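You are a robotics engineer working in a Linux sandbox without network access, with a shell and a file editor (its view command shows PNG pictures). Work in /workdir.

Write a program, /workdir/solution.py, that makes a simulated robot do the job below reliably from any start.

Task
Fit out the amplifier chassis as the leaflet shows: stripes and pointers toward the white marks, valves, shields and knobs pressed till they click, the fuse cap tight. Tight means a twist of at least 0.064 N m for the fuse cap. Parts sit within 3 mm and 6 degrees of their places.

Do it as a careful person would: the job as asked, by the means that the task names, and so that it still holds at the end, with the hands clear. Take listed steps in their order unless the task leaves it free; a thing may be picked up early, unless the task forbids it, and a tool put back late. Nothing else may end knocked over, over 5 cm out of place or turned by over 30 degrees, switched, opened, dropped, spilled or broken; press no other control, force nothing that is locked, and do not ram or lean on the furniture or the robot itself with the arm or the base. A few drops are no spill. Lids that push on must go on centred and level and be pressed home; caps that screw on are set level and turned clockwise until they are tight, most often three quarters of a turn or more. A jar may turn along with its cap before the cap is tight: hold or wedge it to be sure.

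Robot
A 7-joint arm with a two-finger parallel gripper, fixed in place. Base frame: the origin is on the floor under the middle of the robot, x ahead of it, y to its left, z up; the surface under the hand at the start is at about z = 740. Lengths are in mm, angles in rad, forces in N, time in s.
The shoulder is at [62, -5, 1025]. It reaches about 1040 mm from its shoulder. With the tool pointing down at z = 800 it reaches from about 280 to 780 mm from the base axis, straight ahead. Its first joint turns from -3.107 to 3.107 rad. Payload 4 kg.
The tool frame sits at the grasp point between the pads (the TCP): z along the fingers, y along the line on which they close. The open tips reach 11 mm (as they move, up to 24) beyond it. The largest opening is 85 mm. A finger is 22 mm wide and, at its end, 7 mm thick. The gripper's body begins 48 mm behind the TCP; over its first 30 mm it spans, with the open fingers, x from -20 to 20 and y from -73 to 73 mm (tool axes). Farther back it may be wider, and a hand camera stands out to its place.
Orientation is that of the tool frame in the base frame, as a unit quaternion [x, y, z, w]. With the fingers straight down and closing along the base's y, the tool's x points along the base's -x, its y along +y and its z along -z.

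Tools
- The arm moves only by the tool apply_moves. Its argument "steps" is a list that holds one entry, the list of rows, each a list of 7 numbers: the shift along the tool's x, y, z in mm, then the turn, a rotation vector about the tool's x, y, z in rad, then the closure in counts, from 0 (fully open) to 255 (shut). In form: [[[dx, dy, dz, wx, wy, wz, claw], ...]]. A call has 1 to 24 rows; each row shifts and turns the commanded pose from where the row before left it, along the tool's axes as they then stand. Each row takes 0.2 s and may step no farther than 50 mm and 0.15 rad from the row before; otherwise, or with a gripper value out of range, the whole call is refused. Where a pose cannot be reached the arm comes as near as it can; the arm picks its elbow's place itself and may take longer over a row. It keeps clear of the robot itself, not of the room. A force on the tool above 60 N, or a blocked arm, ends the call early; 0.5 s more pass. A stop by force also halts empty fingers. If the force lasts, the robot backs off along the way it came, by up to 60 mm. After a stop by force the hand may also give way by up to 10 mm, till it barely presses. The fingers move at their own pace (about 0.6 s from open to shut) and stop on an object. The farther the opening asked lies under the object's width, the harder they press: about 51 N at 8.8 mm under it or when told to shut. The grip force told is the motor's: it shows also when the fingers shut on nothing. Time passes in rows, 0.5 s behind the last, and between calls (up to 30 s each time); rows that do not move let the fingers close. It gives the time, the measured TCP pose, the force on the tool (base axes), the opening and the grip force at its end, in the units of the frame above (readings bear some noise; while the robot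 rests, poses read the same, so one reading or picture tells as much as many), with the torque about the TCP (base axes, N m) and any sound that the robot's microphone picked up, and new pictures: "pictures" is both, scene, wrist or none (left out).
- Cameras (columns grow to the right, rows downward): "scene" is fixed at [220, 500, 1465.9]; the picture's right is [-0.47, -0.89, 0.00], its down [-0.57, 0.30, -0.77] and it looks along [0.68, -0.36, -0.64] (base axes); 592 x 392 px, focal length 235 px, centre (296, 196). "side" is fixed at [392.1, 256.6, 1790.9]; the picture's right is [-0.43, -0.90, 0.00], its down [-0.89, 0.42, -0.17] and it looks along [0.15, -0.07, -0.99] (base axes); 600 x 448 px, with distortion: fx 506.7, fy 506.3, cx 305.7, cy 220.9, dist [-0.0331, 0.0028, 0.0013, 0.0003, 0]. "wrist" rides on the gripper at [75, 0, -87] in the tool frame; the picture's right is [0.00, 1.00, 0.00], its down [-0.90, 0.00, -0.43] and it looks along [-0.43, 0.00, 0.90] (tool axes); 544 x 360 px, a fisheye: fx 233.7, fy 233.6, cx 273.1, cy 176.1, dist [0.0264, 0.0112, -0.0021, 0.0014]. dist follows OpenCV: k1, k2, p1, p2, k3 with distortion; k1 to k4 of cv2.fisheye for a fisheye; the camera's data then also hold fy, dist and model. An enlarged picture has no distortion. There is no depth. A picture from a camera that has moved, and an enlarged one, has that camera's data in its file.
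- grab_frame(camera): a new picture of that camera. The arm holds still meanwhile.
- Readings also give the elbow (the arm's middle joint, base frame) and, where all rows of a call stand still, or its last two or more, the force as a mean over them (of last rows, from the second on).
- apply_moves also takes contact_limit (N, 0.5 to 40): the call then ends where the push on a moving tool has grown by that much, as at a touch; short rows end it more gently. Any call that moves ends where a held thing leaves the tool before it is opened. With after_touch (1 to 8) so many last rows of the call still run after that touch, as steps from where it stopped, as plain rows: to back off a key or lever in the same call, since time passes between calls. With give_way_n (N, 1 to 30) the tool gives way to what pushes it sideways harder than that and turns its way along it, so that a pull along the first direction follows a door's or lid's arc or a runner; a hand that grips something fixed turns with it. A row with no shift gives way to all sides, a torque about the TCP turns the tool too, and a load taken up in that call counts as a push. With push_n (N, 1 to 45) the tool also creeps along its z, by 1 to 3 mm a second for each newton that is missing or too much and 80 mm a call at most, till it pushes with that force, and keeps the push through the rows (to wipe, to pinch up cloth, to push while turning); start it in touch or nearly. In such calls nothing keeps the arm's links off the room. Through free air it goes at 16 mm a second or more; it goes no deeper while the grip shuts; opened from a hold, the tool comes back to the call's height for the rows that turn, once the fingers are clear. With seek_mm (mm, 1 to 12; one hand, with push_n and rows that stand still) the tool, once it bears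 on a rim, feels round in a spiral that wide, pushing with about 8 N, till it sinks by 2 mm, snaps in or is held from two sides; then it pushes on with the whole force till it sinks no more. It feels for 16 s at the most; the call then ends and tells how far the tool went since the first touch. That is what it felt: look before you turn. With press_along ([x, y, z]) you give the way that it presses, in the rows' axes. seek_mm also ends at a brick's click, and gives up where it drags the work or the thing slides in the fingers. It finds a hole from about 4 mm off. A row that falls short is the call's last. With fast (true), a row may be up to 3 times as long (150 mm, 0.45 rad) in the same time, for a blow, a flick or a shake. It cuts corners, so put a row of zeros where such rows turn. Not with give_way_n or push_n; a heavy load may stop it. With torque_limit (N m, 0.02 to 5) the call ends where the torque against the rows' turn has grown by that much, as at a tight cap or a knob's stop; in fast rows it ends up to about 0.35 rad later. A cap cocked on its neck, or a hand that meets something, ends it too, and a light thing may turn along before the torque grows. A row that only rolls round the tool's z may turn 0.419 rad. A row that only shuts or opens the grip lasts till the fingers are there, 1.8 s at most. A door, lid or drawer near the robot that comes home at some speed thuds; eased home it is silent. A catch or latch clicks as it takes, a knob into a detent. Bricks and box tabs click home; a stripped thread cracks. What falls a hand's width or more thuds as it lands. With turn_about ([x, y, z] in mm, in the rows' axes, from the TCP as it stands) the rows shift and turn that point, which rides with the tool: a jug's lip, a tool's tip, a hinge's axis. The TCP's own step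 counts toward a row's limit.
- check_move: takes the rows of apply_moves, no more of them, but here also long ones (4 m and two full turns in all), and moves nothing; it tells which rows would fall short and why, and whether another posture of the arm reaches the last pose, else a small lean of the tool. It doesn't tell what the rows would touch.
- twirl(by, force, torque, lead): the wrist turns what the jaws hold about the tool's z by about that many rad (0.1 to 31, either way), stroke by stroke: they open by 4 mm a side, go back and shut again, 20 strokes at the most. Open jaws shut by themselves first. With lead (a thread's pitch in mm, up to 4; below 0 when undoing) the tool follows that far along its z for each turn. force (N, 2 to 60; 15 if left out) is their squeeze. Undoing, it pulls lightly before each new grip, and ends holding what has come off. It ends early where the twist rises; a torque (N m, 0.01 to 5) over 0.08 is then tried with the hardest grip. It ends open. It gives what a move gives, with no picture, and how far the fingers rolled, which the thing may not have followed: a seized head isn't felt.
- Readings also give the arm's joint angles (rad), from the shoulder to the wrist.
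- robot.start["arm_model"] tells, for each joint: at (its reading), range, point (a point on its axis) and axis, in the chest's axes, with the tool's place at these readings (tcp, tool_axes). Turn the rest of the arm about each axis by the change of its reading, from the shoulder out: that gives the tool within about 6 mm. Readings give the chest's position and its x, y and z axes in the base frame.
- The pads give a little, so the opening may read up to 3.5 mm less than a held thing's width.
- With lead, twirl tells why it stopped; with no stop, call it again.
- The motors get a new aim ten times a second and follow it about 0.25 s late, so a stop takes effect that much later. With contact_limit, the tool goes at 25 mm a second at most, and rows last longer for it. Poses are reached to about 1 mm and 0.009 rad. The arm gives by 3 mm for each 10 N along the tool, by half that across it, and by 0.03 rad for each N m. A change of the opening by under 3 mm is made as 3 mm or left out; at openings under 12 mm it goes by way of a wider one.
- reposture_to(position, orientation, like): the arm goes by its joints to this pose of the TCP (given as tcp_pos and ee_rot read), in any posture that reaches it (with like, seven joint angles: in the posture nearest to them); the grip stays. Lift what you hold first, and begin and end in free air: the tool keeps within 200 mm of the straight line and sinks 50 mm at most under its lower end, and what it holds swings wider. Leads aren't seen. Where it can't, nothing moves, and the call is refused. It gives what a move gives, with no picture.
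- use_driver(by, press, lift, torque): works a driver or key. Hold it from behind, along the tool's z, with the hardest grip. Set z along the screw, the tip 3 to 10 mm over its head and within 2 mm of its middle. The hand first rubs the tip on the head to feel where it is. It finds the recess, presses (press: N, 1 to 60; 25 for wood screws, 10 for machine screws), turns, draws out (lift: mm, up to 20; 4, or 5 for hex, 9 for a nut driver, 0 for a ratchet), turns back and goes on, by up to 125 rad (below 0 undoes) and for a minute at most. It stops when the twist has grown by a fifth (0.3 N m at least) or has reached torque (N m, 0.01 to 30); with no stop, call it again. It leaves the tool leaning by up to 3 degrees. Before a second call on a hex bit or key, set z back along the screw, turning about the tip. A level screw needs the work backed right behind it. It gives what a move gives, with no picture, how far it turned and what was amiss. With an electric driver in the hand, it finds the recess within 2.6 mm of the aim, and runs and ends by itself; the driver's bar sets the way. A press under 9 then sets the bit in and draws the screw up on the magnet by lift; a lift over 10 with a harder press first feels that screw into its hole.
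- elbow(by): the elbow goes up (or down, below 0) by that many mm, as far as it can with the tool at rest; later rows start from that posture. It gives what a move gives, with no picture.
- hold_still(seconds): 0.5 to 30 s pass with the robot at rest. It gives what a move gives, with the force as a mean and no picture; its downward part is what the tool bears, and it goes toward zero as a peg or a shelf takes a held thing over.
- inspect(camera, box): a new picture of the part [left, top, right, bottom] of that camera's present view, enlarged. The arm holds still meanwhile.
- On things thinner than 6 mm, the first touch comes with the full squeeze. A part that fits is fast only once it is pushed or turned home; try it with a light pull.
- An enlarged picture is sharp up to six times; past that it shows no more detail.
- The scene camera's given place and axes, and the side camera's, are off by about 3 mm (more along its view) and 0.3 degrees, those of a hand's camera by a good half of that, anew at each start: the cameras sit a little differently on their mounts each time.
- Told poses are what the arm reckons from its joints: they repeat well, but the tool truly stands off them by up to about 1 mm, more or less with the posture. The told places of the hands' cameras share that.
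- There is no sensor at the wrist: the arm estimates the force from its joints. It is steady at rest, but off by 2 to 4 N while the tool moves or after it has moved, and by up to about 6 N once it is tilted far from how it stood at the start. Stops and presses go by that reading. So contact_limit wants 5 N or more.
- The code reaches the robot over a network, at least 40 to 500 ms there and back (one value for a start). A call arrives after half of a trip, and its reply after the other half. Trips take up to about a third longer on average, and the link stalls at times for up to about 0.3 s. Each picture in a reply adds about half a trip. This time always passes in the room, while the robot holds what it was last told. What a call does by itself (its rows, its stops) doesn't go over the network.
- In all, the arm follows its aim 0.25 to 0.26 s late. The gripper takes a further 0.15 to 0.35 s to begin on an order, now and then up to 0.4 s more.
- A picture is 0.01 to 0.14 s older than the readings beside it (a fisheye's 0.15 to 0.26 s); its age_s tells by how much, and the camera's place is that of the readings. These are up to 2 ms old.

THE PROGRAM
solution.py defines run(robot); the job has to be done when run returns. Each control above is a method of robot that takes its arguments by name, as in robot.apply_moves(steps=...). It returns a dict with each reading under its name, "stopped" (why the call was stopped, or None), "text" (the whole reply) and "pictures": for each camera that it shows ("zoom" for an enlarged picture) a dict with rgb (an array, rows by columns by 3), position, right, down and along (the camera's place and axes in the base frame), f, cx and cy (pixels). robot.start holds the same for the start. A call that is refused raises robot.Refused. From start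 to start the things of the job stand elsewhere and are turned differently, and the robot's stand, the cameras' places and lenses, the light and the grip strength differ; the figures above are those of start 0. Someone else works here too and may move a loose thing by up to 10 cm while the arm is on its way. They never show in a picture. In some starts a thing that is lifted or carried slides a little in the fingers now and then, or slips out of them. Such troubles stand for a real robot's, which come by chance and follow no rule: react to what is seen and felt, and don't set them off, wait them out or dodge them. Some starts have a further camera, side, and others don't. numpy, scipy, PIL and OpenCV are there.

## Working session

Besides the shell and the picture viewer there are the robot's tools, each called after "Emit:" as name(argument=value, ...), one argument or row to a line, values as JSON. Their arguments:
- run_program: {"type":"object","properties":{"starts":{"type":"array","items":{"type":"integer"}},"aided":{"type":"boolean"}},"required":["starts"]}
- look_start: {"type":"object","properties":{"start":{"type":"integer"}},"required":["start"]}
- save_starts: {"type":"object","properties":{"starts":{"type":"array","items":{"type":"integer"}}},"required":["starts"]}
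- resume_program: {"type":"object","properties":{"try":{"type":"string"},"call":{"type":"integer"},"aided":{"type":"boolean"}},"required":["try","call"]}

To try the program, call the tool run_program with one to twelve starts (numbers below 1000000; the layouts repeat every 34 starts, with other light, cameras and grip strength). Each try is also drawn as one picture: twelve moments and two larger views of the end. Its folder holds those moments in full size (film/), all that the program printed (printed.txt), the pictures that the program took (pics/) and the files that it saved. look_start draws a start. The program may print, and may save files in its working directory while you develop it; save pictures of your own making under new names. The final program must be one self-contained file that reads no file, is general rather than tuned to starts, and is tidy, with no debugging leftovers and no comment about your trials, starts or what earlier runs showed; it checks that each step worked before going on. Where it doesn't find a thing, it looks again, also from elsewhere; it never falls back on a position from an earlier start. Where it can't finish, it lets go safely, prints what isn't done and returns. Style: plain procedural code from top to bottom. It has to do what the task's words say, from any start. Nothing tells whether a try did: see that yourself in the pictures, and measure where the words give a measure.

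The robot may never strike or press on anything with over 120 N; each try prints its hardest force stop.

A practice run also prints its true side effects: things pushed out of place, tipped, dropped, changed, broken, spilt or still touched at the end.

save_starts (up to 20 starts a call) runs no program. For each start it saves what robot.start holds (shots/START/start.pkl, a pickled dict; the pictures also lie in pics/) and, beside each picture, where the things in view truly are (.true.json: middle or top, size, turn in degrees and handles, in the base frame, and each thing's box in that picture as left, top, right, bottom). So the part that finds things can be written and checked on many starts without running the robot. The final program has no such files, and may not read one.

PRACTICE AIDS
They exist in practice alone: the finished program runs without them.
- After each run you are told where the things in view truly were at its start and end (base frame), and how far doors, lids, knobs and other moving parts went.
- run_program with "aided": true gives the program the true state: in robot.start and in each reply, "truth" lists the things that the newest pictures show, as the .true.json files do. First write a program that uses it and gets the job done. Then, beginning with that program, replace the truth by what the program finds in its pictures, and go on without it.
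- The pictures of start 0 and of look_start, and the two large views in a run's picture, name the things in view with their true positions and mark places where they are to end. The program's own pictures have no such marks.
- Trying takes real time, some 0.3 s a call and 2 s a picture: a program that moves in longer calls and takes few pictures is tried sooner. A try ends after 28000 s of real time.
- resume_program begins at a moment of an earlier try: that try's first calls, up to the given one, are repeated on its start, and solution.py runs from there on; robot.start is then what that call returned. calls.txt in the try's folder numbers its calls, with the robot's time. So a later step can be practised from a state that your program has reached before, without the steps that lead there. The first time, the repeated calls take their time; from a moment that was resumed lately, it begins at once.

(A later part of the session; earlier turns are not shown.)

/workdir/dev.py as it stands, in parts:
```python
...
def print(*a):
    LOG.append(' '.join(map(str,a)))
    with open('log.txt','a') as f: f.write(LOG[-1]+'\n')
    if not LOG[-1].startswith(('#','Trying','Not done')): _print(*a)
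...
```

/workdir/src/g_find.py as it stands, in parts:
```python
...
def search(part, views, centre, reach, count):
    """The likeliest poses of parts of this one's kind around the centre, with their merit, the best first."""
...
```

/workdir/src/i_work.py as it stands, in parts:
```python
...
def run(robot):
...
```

```bash
cd /workdir && awk '{t=$2+0; if (t>1380) print}' runs/031_start278/calls.txt | awk '{printf "%s:%s:%s  ", $1,$2,$4; if (NR%8==0) print ""}' | head -70; ls runs/031_start278/pics | tail -120 | tr '\n' ' '; cat nsheet.py; cat sheet.py
```

```text
584:1380.3:apply_moves  585:1381.6:apply_moves  586:1385.5:apply_moves  587:1387.7:reposture_to  588:1391.7:reposture_to  589:1393.8:reposture_to  590:1394.2:inspect  591:1395.9:apply_moves  
592:1398.2:apply_moves  593:1399.6:apply_moves  594:1400.8:apply_moves  595:1401.9:apply_moves  596:1403.5:apply_moves  597:1405.1:apply_moves  598:1407.4:reposture_to  599:1410.2:reposture_to  
600:1412.3:reposture_to  601:1412.8:inspect  602:1413.7:inspect  603:1415.8:apply_moves  604:1417.2:apply_moves  605:1418.6:apply_moves  606:1421.6:apply_moves  607:1423.2:apply_moves  
608:1424.8:apply_moves  609:1426.4:apply_moves  610:1427.9:apply_moves  611:1429.3:apply_moves  612:1431.1:apply_moves  613:1432.5:apply_moves  614:1433.7:apply_moves  615:1444.8:apply_moves  
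616:1446.5:reposture_to  617:1451.0:reposture_to  618:1452.4:reposture_to  619:1452.9:inspect  620:1454.5:apply_moves  621:1456.8:apply_moves  622:1458.2:apply_moves  623:1459.4:apply_moves  
624:1460.6:apply_moves  625:1462.2:apply_moves  626:1463.8:apply_moves  627:1465.9:reposture_to  628:1467.1:apply_moves  629:1469.1:apply_moves  630:1471.0:reposture_to  631:1471.5:inspect  
632:1475.6:reposture_to  633:1476.0:inspect  634:1480.4:reposture_to  635:1480.8:inspect  636:1486.8:reposture_to  637:1487.3:inspect  638:1494.4:reposture_to  639:1494.9:inspect  
640:1497.2:reposture_to  641:1502.9:reposture_to  642:1503.4:inspect  643:1507.7:reposture_to  644:1508.2:inspect  645:1511.9:apply_moves  646:1518.5:reposture_to  647:1519.0:inspect  
648:1520.7:apply_moves  649:1522.9:apply_moves  650:1524.3:apply_moves  651:1525.9:apply_moves  652:1527.4:apply_moves  653:1529.7:reposture_to  654:1532.3:reposture_to  655:1533.5:apply_moves  
656:1535.5:apply_moves  657:1538.7:reposture_to  658:1539.1:inspect  659:1544.1:reposture_to  660:1544.7:inspect  661:1549.4:reposture_to  662:1549.9:inspect  663:1555.5:reposture_to  
664:1555.9:inspect  665:1563.5:reposture_to  666:1563.9:inspect  667:1568.9:reposture_to  668:1569.4:inspect  669:1571.3:reposture_to  670:1575.0:reposture_to  671:1575.5:inspect  
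672:1601.1:apply_moves  673:1605.2:reposture_to  674:1606.9:reposture_to  675:1607.3:inspect  676:1609.0:apply_moves  677:1611.4:apply_moves  678:1612.8:apply_moves  679:1614.1:apply_moves  
680:1615.2:apply_moves  681:1617.4:apply_moves  682:1619.0:apply_moves  683:1620.7:reposture_to  684:1626.3:reposture_to  685:1627.5:apply_moves  686:1629.6:apply_moves  687:1632.3:reposture_to  
688:1632.8:inspect  689:1636.9:reposture_to  690:1637.4:inspect  691:1646.7:reposture_to  692:1647.2:inspect  693:1651.5:reposture_to  694:1655.3:reposture_to  695:1655.8:inspect  
696:1663.5:reposture_to  697:1664.0:inspect  698:1669.4:reposture_to  699:1674.3:reposture_to  700:1674.8:inspect  701:1678.6:reposture_to  702:1679.0:inspect  703:1684.6:reposture_to  
704:1685.0:inspect  705:1694.4:reposture_to  706:1694.8:inspect  707:1697.3:reposture_to  708:1702.3:reposture_to  709:1702.8:inspect  710:1704.8:reposture_to  711:1709.0:reposture_to  
712:1709.5:inspect  713:1714.1:reposture_to  714:1714.6:inspect  715:1719.5:reposture_to  716:1719.9:inspect  717:1724.1:reposture_to  718:1724.6:inspect  719:1727.8:reposture_to  
720:1728.3:inspect  721:1736.5:reposture_to  722:1737.0:inspect  723:1741.7:reposture_to  724:1742.3:inspect  725:1745.8:reposture_to  726:1750.8:reposture_to  727:1753.8:reposture_to  
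728:1758.5:reposture_to  729:1758.9:inspect  730:1767.6:reposture_to  731:1768.1:inspect  732:1774.9:reposture_to  733:1775.4:inspect  734:1780.3:reposture_to  735:1780.8:inspect  
736:1785.5:reposture_to  737:1786.0:inspect  738:1789.2:reposture_to  739:1789.7:inspect  740:1799.1:reposture_to  741:1799.6:inspect  742:1806.7:reposture_to  743:1807.2:inspect  
744:1811.5:reposture_to  745:1811.9:inspect  746:1820.6:reposture_to  747:1821.0:inspect  748:1829.8:reposture_to  749:1833.3:reposture_to  750:1834.8:reposture_to  751:1835.2:inspect  
752:1841.9:reposture_to  753:1842.3:inspect  754:1848.1:reposture_to  755:1848.6:inspect  756:1880.0:apply_moves  757:1883.6:reposture_to  758:1884.1:inspect  759:1887.3:reposture_to  
760:1887.8:inspect  761:1891.8:reposture_to  762:1892.3:inspect  763:1897.4:reposture_to  764:1897.9:inspect  765:1908.3:reposture_to  766:1908.8:inspect  767:1913.1:reposture_to  
768:1913.6:inspect  769:1920.1:reposture_to  770:1920.6:inspect  771:1924.0:reposture_to  772:1927.9:reposture_to  773:1928.4:inspect  774:1936.2:reposture_to  775:1936.7:inspect  
776:1941.2:reposture_to  777:1941.7:inspect  778:1946.1:reposture_to  779:1946.7:inspect  780:1949.8:reposture_to  781:1950.3:inspect  782:1957.3:reposture_to  783:1957.8:inspect  
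784:1962.0:reposture_to  785:1963.5:reposture_to  786:1964.0:inspect  787:1970.8:reposture_to  788:1971.3:inspect  789:1974.8:reposture_to  790:1978.1:reposture_to  791:1981.0:reposture_to  
792:1983.2:reposture_to  793:1987.2:reposture_to  794:1990.7:reposture_to  795:1994.1:reposture_to  796:1997.6:reposture_to  797:1998.0:inspect  798:2003.0:reposture_to  799:2007.6:reposture_to  
800:2008.0:inspect  801:2011.7:reposture_to  802:2012.2:inspect  803:2015.1:reposture_to  804:2015.6:inspect  805:2024.0:reposture_to  806:2024.4:inspect  807:2026.5:reposture_to  
808:2029.3:reposture_to  809:2032.2:reposture_to  810:2033.7:reposture_to  811:2034.2:inspect  812:2036.6:reposture_to  813:2040.5:reposture_to  814:2044.5:reposture_to  815:2047.7:reposture_to  
816:2048.2:inspect  817:2055.0:reposture_to  818:2055.4:inspect  819:2061.0:reposture_to  820:2061.5:inspect  821:2067.0:reposture_to  822:2072.2:reposture_to  823:2072.7:inspect  
824:2077.3:reposture_to  825:2077.8:inspect  826:2079.6:reposture_to  827:2084.2:reposture_to  828:2084.7:inspect  829:2089.3:reposture_to  830:2093.5:reposture_to  831:2094.0:inspect  
832:2097.7:reposture_to  833:2104.7:reposture_to  834:2106.2:reposture_to  835:2106.7:inspect  836:2112.6:reposture_to  837:2118.2:reposture_to  838:2118.7:inspect  839:2128.5:reposture_to  
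840:2129.0:inspect  841:2132.3:reposture_to  842:2132.8:inspect  843:2139.6:reposture_to  844:2144.4:reposture_to  845:2144.9:inspect  846:2149.8:reposture_to  847:2150.2:inspect  
848:2159.6:reposture_to  849:2160.1:inspect  850:2164.8:reposture_to  851:2169.1:reposture_to  852:2169.6:inspect  853:2176.5:reposture_to  854:2177.0:inspect  855:2182.2:reposture_to  
856:2187.3:reposture_to  857:2187.8:inspect  858:2194.4:reposture_to  859:2194.9:inspect  860:2198.3:reposture_to  861:2201.3:reposture_to  862:2201.7:inspect  863:2208.9:reposture_to  
864:2209.4:inspect  865:2212.7:reposture_to  866:2215.7:reposture_to  867:2216.1:inspect  868:2218.2:reposture_to  869:2222.7:reposture_to  870:2227.3:reposture_to  871:2227.8:inspect  
872:2233.5:reposture_to  873:2234.0:inspect  874:2238.7:reposture_to  875:2242.9:reposture_to  876:2243.4:inspect  877:2247.4:reposture_to  878:2247.8:inspect  879:2253.5:reposture_to  
880:2254.0:inspect  881:2258.1:reposture_to  882:2258.6:inspect  883:2261.4:reposture_to  884:2269.9:reposture_to  885:2270.5:inspect  886:2274.9:reposture_to  887:2275.4:inspect  
888:2283.2:reposture_to  889:2284.9:reposture_to  890:2285.3:inspect  891:2290.9:reposture_to  892:2291.4:inspect  893:2295.0:reposture_to  894:2295.5:inspect  895:2298.6:reposture_to  
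896:2299.2:inspect  897:2303.0:reposture_to  898:2303.5:inspect  899:2309.7:reposture_to  900:2310.2:inspect  901:2314.5:reposture_to  902:2314.9:inspect  903:2320.3:reposture_to  
904:2320.8:inspect  905:2325.5:reposture_to  906:2326.0:inspect  907:2331.4:reposture_to  908:2331.9:inspect  909:2337.8:reposture_to  910:2338.3:inspect  911:2342.1:reposture_to  
912:2342.6:inspect  913:2348.8:reposture_to  914:2349.3:inspect  915:2354.7:reposture_to  916:2355.2:inspect  917:2359.3:reposture_to  918:2359.7:inspect  919:2363.2:reposture_to  
920:2363.7:inspect  921:2371.1:reposture_to  922:2371.6:inspect  923:2377.2:reposture_to  924:2377.7:inspect  925:2383.5:reposture_to  926:2384.0:inspect  927:2388.5:reposture_to  
928:2391.2:reposture_to  929:2391.7:inspect  930:2395.9:reposture_to  931:2399.8:reposture_to  932:2400.3:inspect  933:2403.4:reposture_to  934:2403.9:inspect  935:2409.6:reposture_to  
936:2410.1:inspect  937:2415.5:reposture_to  938:2420.4:reposture_to  939:2425.3:reposture_to  940:2430.1:reposture_to  941:2430.6:inspect  942:2439.5:reposture_to  943:2440.0:inspect  
944:2444.7:reposture_to  945:2449.0:reposture_to  946:2449.5:inspect  947:2456.2:reposture_to  948:2459.6:reposture_to  949:2463.0:reposture_to  950:2465.1:reposture_to  951:2465.6:inspect  
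952:2471.1:reposture_to  953:2471.5:inspect  954:2474.7:reposture_to  955:2477.5:reposture_to  956:2478.0:inspect  957:2484.4:reposture_to  958:2484.9:inspect  959:2492.8:reposture_to  
960:2496.3:reposture_to  961:2499.8:reposture_to  962:2501.7:reposture_to  963:2502.3:inspect  964:2507.2:reposture_to  965:2507.7:inspect  966:2512.2:reposture_to  967:2512.7:inspect  
968:2515.7:reposture_to  969:2516.1:inspect  970:2526.8:reposture_to  971:2528.9:reposture_to  972:2529.4:inspect  973:2531.4:reposture_to  974:2534.3:reposture_to  975:2534.8:inspect  
976:2541.7:reposture_to  977:2542.2:inspect  978:2544.0:reposture_to  979:2548.5:reposture_to  980:2553.1:reposture_to  981:2553.6:inspect  982:2560.1:reposture_to  983:2560.6:inspect  
984:2566.0:reposture_to  985:2566.6:inspect  986:2569.7:reposture_to  987:2570.2:inspect  988:2571.9:reposture_to  989:2575.6:reposture_to  990:2579.2:reposture_to  991:2579.7:inspect  
992:2586.0:reposture_to  993:2588.9:reposture_to  994:2589.4:inspect  995:2595.8:reposture_to  996:2596.3:inspect  997:2602.0:reposture_to  998:2602.4:inspect  999:2607.7:reposture_to  
1000:2608.2:inspect  1001:2614.1:reposture_to  1002:2617.5:reposture_to  1003:2621.0:reposture_to  1004:2622.5:reposture_to  1005:2623.0:inspect  1006:2628.3:reposture_to  1007:2633.2:reposture_to  
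1008:2633.7:inspect  1009:2635.6:reposture_to  1010:2639.2:reposture_to  1011:2643.1:reposture_to  1012:2643.5:inspect  1013:2647.7:reposture_to  1014:2648.2:inspect  1015:2656.0:reposture_to  
1016:2659.2:reposture_to  1017:2659.7:inspect  1018:2664.0:reposture_to  1019:2664.5:inspect  1020:2672.5:reposture_to  1021:2673.0:inspect  1022:2677.4:reposture_to  1023:2677.9:inspect  
1024:2687.3:reposture_to  1025:2687.8:inspect  1026:2693.4:reposture_to  1027:2693.8:inspect  1028:2700.0:reposture_to  1029:2700.5:inspect  1030:2704.4:reposture_to  1031:2704.9:inspect  
1032:2709.8:reposture_to  1033:2714.3:reposture_to  1034:2714.9:inspect  1035:2718.9:reposture_to  1036:2719.4:inspect  1037:2722.8:reposture_to  1038:2726.1:reposture_to  1039:2729.6:reposture_to  
1040:2730.1:inspect  1041:2734.6:reposture_to  1042:2735.1:inspect  1043:2739.3:reposture_to  1044:2743.3:reposture_to  1045:2743.7:inspect  1046:2748.1:reposture_to  1047:2748.6:inspect  
1048:2755.5:reposture_to  1049:2755.9:inspect  1050:2760.4:reposture_to  1051:2764.5:reposture_to  1052:2765.0:inspect  1053:2769.4:reposture_to  1054:2769.9:inspect  1055:2774.8:reposture_to  
1056:2778.1:reposture_to  1057:2778.6:inspect  1058:2782.5:reposture_to  1059:2782.9:inspect  1060:2789.5:reposture_to  1061:2789.9:inspect  1062:2795.0:reposture_to  1063:2795.4:inspect  
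1064:2802.8:reposture_to  1065:2803.3:inspect  1066:2805.4:reposture_to  1067:2809.0:reposture_to  1068:2812.5:reposture_to  1069:2813.9:reposture_to  1070:2814.4:inspect  1071:2816.2:reposture_to  
1072:2819.8:reposture_to  1073:2820.3:inspect  1074:2825.0:reposture_to  1075:2825.5:inspect  1076:2827.4:reposture_to  1077:2833.6:reposture_to  1078:2834.0:inspect  1079:2839.1:reposture_to  
1080:2839.6:inspect  1081:2846.3:reposture_to  1082:2846.8:inspect  1083:2851.2:reposture_to  1084:2851.7:inspect  1085:2857.3:reposture_to  1086:2857.8:inspect  1087:2862.4:reposture_to  
1088:2862.9:inspect  1089:2869.7:reposture_to  1090:2872.6:reposture_to  1091:2873.0:inspect  1092:2877.2:reposture_to  1093:2877.7:inspect  1094:2881.3:reposture_to  1095:2884.6:reposture_to  
1096:2885.1:inspect  1097:2886.9:reposture_to  1098:2890.9:reposture_to  1099:2895.0:reposture_to  1100:2895.5:inspect  1101:2900.6:reposture_to  1102:2901.1:inspect  1103:2904.8:reposture_to  
1104:2908.1:reposture_to  1105:2909.5:reposture_to  1106:2910.0:inspect  1107:2914.5:reposture_to  1108:2915.0:inspect  1109:2921.2:reposture_to  1110:2921.6:inspect  1111:2923.7:reposture_to  
1112:2927.9:reposture_to  1113:2928.4:inspect  1114:2933.0:reposture_to  1115:2937.1:reposture_to  1116:2937.6:inspect  1117:2940.2:apply_moves  843_zoom.json 843_zoom.png 845_zoom.json 845_zoom.png 847_zoom.json 847_zoom.png 849_zoom.json 849_zoom.png 851_zoom.json 851_zoom.png 854_zoom.json 854_zoom.png 856_zoom.json 856_zoom.png 869_zoom.json 869_zoom.png 872_zoom.json 872_zoom.png 874_zoom.json 874_zoom.png 876_zoom.json 876_zoom.png 878_zoom.json 878_zoom.png 883_zoom.json 883_zoom.png 888_zoom.json 888_zoom.png 890_zoom.json 890_zoom.png 892_zoom.json 892_zoom.png 895_zoom.json 895_zoom.png 897_zoom.json 897_zoom.png 900_zoom.json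 900_zoom.png 904_zoom.json 904_zoom.png 908_zoom.json 908_zoom.png 911_zoom.json 911_zoom.png 913_zoom.json 913_zoom.png 915_zoom.json 915_zoom.png 918_zoom.json 918_zoom.png 920_zoom.json 920_zoom.png 922_zoom.json 922_zoom.png 925_zoom.json 925_zoom.png 927_zoom.json 927_zoom.png 930_zoom.json 930_zoom.png 932_zoom.json 932_zoom.png 936_zoom.json 936_zoom.png 938_zoom.json 938_zoom.png 941_zoom.json 941_zoom.png 945_zoom.json 945_zoom.png 947_zoom.json 947_zoom.png 950_zoom.json 950_zoom.png 952_zoom.json 952_zoom.png 954_zoom.json 954_zoom.png 956_zoom.json 956_zoom.png 959_zoom.json 959_zoom.png 961_zoom.json 961_zoom.png 964_zoom.json 964_zoom.png 966_zoom.json 966_zoom.png 968_zoom.json 968_zoom.png 970_zoom.json 970_zoom.png 972_zoom.json 972_zoom.png 974_zoom.json 974_zoom.png 976_zoom.json 976_zoom.png 979_zoom.json 979_zoom.png 981_zoom.json 981_zoom.png 983_zoom.json 983_zoom.png 985_zoom.json 985_zoom.png 987_zoom.json 987_zoom.png 989_zoom.json 989_zoom.png 991_zoom.json 991_zoom.png 993_zoom.json 993_zoom.png 995_zoom.json 995_zoom.png 997_zoom.json 997_zoom.png 999_zoom.json 999_zoom.png import sys,glob,cv2,numpy as np
# nsheet.py cols run_start:n,n,n ...
cols=int(sys.argv[1]); T=[]
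for a in sys.argv[2:]:
    d,ns=a.split(':'); d=glob.glob('/workdir/runs/'+d.replace('_','_start'))[0]
    for n in ns.split(','):
        im=cv2.imread('%s/n%03d.jpg'%(d,int(n)))
        for k in range(im.shape[1]//400):
            t=im[:,400*k:400*k+400].copy(); cv2.putText(t,n,(4,20),0,.6,(0,0,255),2); T.append(t)
while len(T)%cols: T.append(T[0]*0)
cv2.imwrite('/workdir/tmp/v.png',np.vstack([np.hstack(T[i:i+cols]) for i in range(0,len(T),cols)]))
import sys,glob
from PIL import Image, ImageDraw
out=sys.argv[1]; cols=int(sys.argv[2]); sc=float(sys.argv[3]); fs=sys.argv[4:]
ims=[Image.open(f).convert('RGB') for f in fs]
w=int(max(i.width for i in ims)*sc); h=int(max(i.height for i in ims)*sc)
W=Image.new('RGB',(w*cols,h*((len(ims)+cols-1)//cols)))
for k,(im,f) in enumerate(zip(ims,fs)):
    im=im.resize((int(im.width*sc),int(im.height*sc)),Image.LANCZOS)
    ImageDraw.Draw(im).text((3,3),f.split('/')[-1][:-4],fill=(255,255,0))
    W.paste(im,((k%cols)*w,(k//cols)*h))
W.save(out)
```

```bash
cd /workdir && cat > cmap.py <<'E'
import sys,glob,os,subprocess
d=glob.glob('runs/'+sys.argv[1].replace('_','_start'))[0]
calls=[l.split() for l in open(d+'/calls.txt')]
ins=[int(c[0]) for c in calls if c[3]=='inspect']
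fs=sorted(glob.glob(d+'/pics/*_zoom.png'),key=lambda f:int(os.path.basename(f).split('_')[0]))
print(len(ins),len(fs))
m=dict(zip(ins,fs))
sel=[m[i] for i in ins if int(sys.argv[2])<=i<=int(sys.argv[3])]
print([(i,os.path.basename(m[i])) for i in ins if int(sys.argv[2])<=i<=int(sys.argv[3])])
subprocess.run(['python3','sheet.py','tmp/v.png',sys.argv[4],sys.argv[5]]+sel)
E
python3 cmap.py 031_278 560 692 6 0.45
```

```text
312 312
[(567, '623_zoom.png'), (569, '625_zoom.png'), (572, '628_zoom.png'), (576, '633_zoom.png'), (590, '648_zoom.png'), (601, '659_zoom.png'), (602, '660_zoom.png'), (619, '678_zoom.png'), (631, '690_zoom.png'), (633, '692_zoom.png'), (635, '694_zoom.png'), (637, '696_zoom.png'), (639, '698_zoom.png'), (642, '701_zoom.png'), (644, '703_zoom.png'), (647, '706_zoom.png'), (658, '718_zoom.png'), (660, '720_zoom.png'), (662, '722_zoom.png'), (664, '724_zoom.png'), (666, '726_zoom.png'), (668, '728_zoom.png'), (671, '731_zoom.png'), (675, '735_zoom.png'), (688, '749_zoom.png'), (690, '751_zoom.png'), (692, '753_zoom.png')]
```

View /workdir/tmp/v.png

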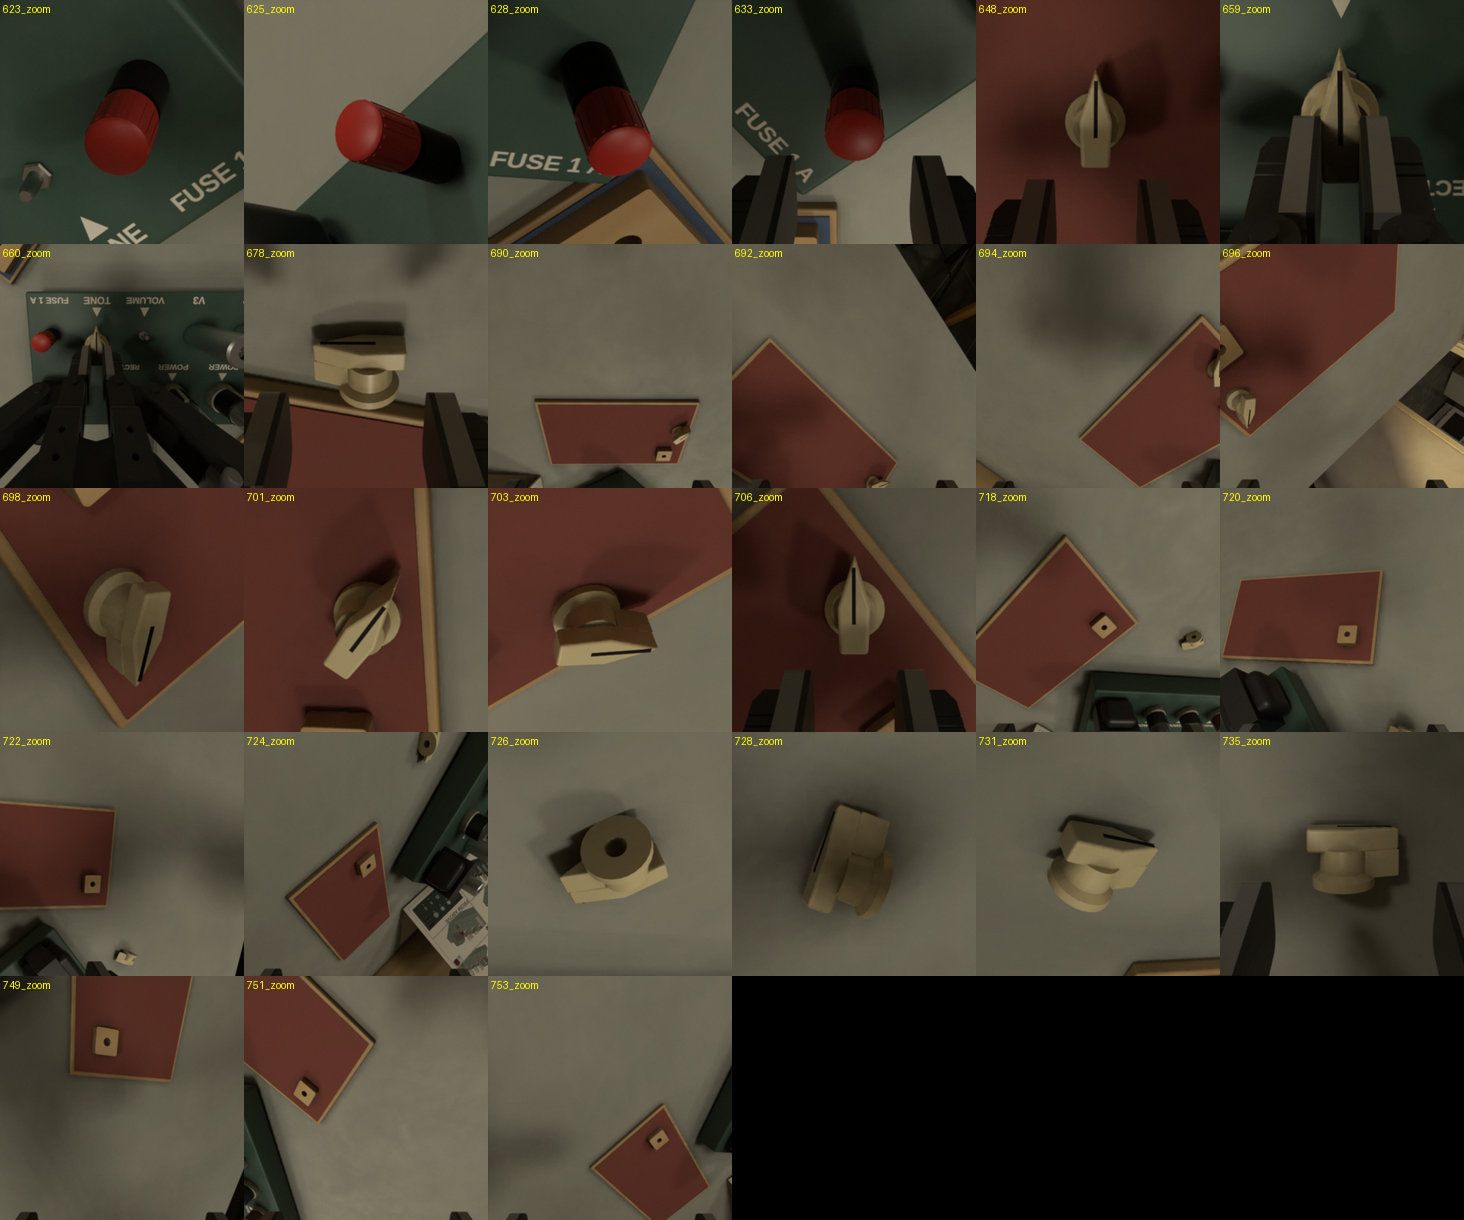

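```bash
cd /workdir && grep -n "gripped\|slipped\|plan " runs/029_start260/log.txt | head -20; cat > slips.py <<'E'
import glob,re,collections
tot=collections.Counter(); sl=collections.Counter(); L=[]
for f in sorted(glob.glob('runs/02*_start*/log.txt')+glob.glob('runs/019_start*/log.txt')):
    last=None
    for l in open(f):
        m=re.search(r'gripped (\w+) ([\d.]+) ([\d.]+)',l)
        if m:
            k,g,w=m.group(1),float(m.group(2)),float(m.group(3))
            if w-3.6<g<w+3:
                last=(k,w,g,l.split()[0]); tot[(k,w)]+=1
        if 'slipped out' in l and last:
            sl[last[:2]]+=1; L.append((f.split('/')[1],last,l.split()[0])); last=None
for k in sorted(tot): print(k,tot[k],sl[k])
for x in L: print(x)
E
python3 slips.py
```

```text
46:#45 c163 t389 r430/73 plan rectifier 2.83 10,16 <-2.8 -4.8 79.1 z(0.13 0.22 -0.97) yaw-120.0> 61,42
48:#47 c173 t404 r443/74 gripped rectifier 37.40 38.40
63:#62 c194 t430 r485/77 plan power 3.19 11,32 <-1.5 -5.6 67.0 z(0.07 0.25 -0.97) yaw-105.0> -63,42
65:#64 c204 t444 r498/77 gripped power 27.70 28.60
78:#77 c224 t468 r535/80 plan power 2.91 10,38 <-0.4 -0.7 80.0 z(0.13 0.22 -0.97) yaw-120.0> -2,42
80:#79 c234 t481 r546/80 gripped power 28.90 28.60
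93:#92 c253 t504 r587/87 plan preamp 2.19 0,32 <0.0 5.9 41.5 z(0.00 -0.26 -0.97) yaw90.0> -136,-35
95:#94 c263 t524 r604/87 gripped preamp 20.70 20.80
105:#104 c280 t545 r637/92 plan preamp 2.19 5,33 <-5.7 1.5 47.5 z(0.25 -0.07 -0.97) yaw165.0> -80,-35
107:#106 c288 t564 r652/92 gripped preamp 20.70 20.80
124:#123 c336 t648 r775/107 plan preamp 0.06 17,58 <16.6 -4.4 50.1 z(-0.48 0.13 -0.87) yaw-15.0> -24,-35
126:#125 c348 t669 r795/107 gripped preamp 20.70 20.80
137:#136 c367 t694 r850/116 plan shield 0.65 19,117 <18.1 4.8 63.0 z(-0.84 -0.22 -0.50) yaw15.0> -24,-35
139:#138 c379 t723 r872/116 gripped shield 26.90 27.40
150:#149 c400 t757 r956/143 plan shield 2.72 0,234 <0.0 18.7 34.0 z(0.00 -0.87 0.50) yaw90.0> None
152:#151 c411 t798 r988/144 gripped shield 27.30 27.40
158:#157 c429 t834 r1042/151 plan shield 0.96 5,58 <-13.5 3.6 34.7 z(0.48 -0.13 -0.87) yaw165.0> -136,-35
160:#159 c438 t855 r1059/152 gripped shield 26.90 27.40
173:#172 c461 t894 r1138/157 plan shield 1.20 11,113 <-5.6 -21.0 58.0 z(0.22 0.84 -0.50) yaw-105.0> None
175:#174 c471 t915 r1155/158 gripped shield 27.30 27.40
('cap', 18.0) 4 0
('cap', 18.3) 48 3
('fuse', 6.3) 40 0
('knob', 9.4) 78 4
('knob', 20.0) 8 0
('knob', 29.6) 4 0
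('knob', 30.5) 49 3
('power', 28.6) 95 0
('power', 31.4) 5 0
('preamp', 20.8) 125 0
('preamp', 61.0) 13 0
('rectifier', 31.4) 1 0
('rectifier', 38.4) 51 1
('shield', 27.4) 146 4
('shield', 65.0) 5 0
('019_start114', ('shield', 27.4, 27.5, '#352'), 'Trying')
('019_start114', ('knob', 9.4, 10.4, '#673'), 'Trying')
('019_start114', ('knob', 30.5, 30.8, '#694'), 'Trying')
('019_start114', ('knob', 30.5, 30.8, '#770'), 'Trying')
('022_start172', ('shield', 27.4, 27.4, '#208'), 'Trying')
('022_start175', ('cap', 18.3, 18.8, '#320'), 'Trying')
('022_start176', ('rectifier', 38.4, 37.7, '#117'), 'Trying')
('022_start184', ('knob', 30.5, 30.8, '#311'), 'Trying')
('023_start216', ('knob', 9.4, 10.3, '#242'), 'Trying')
('023_start231', ('cap', 18.3, 18.3, '#218'), 'Trying')
('027_start231', ('knob', 9.4, 10.5, '#22'), 'Trying')
('028_start245', ('shield', 27.4, 27.2, '#213'), 'Trying')
('029_start260', ('cap', 18.3, 18.7, '#216'), 'Trying')
('029_start267', ('shield', 27.4, 27.2, '#168'), 'Trying')
('029_start268', ('knob', 9.4, 10.6, '#254'), 'Trying')
```

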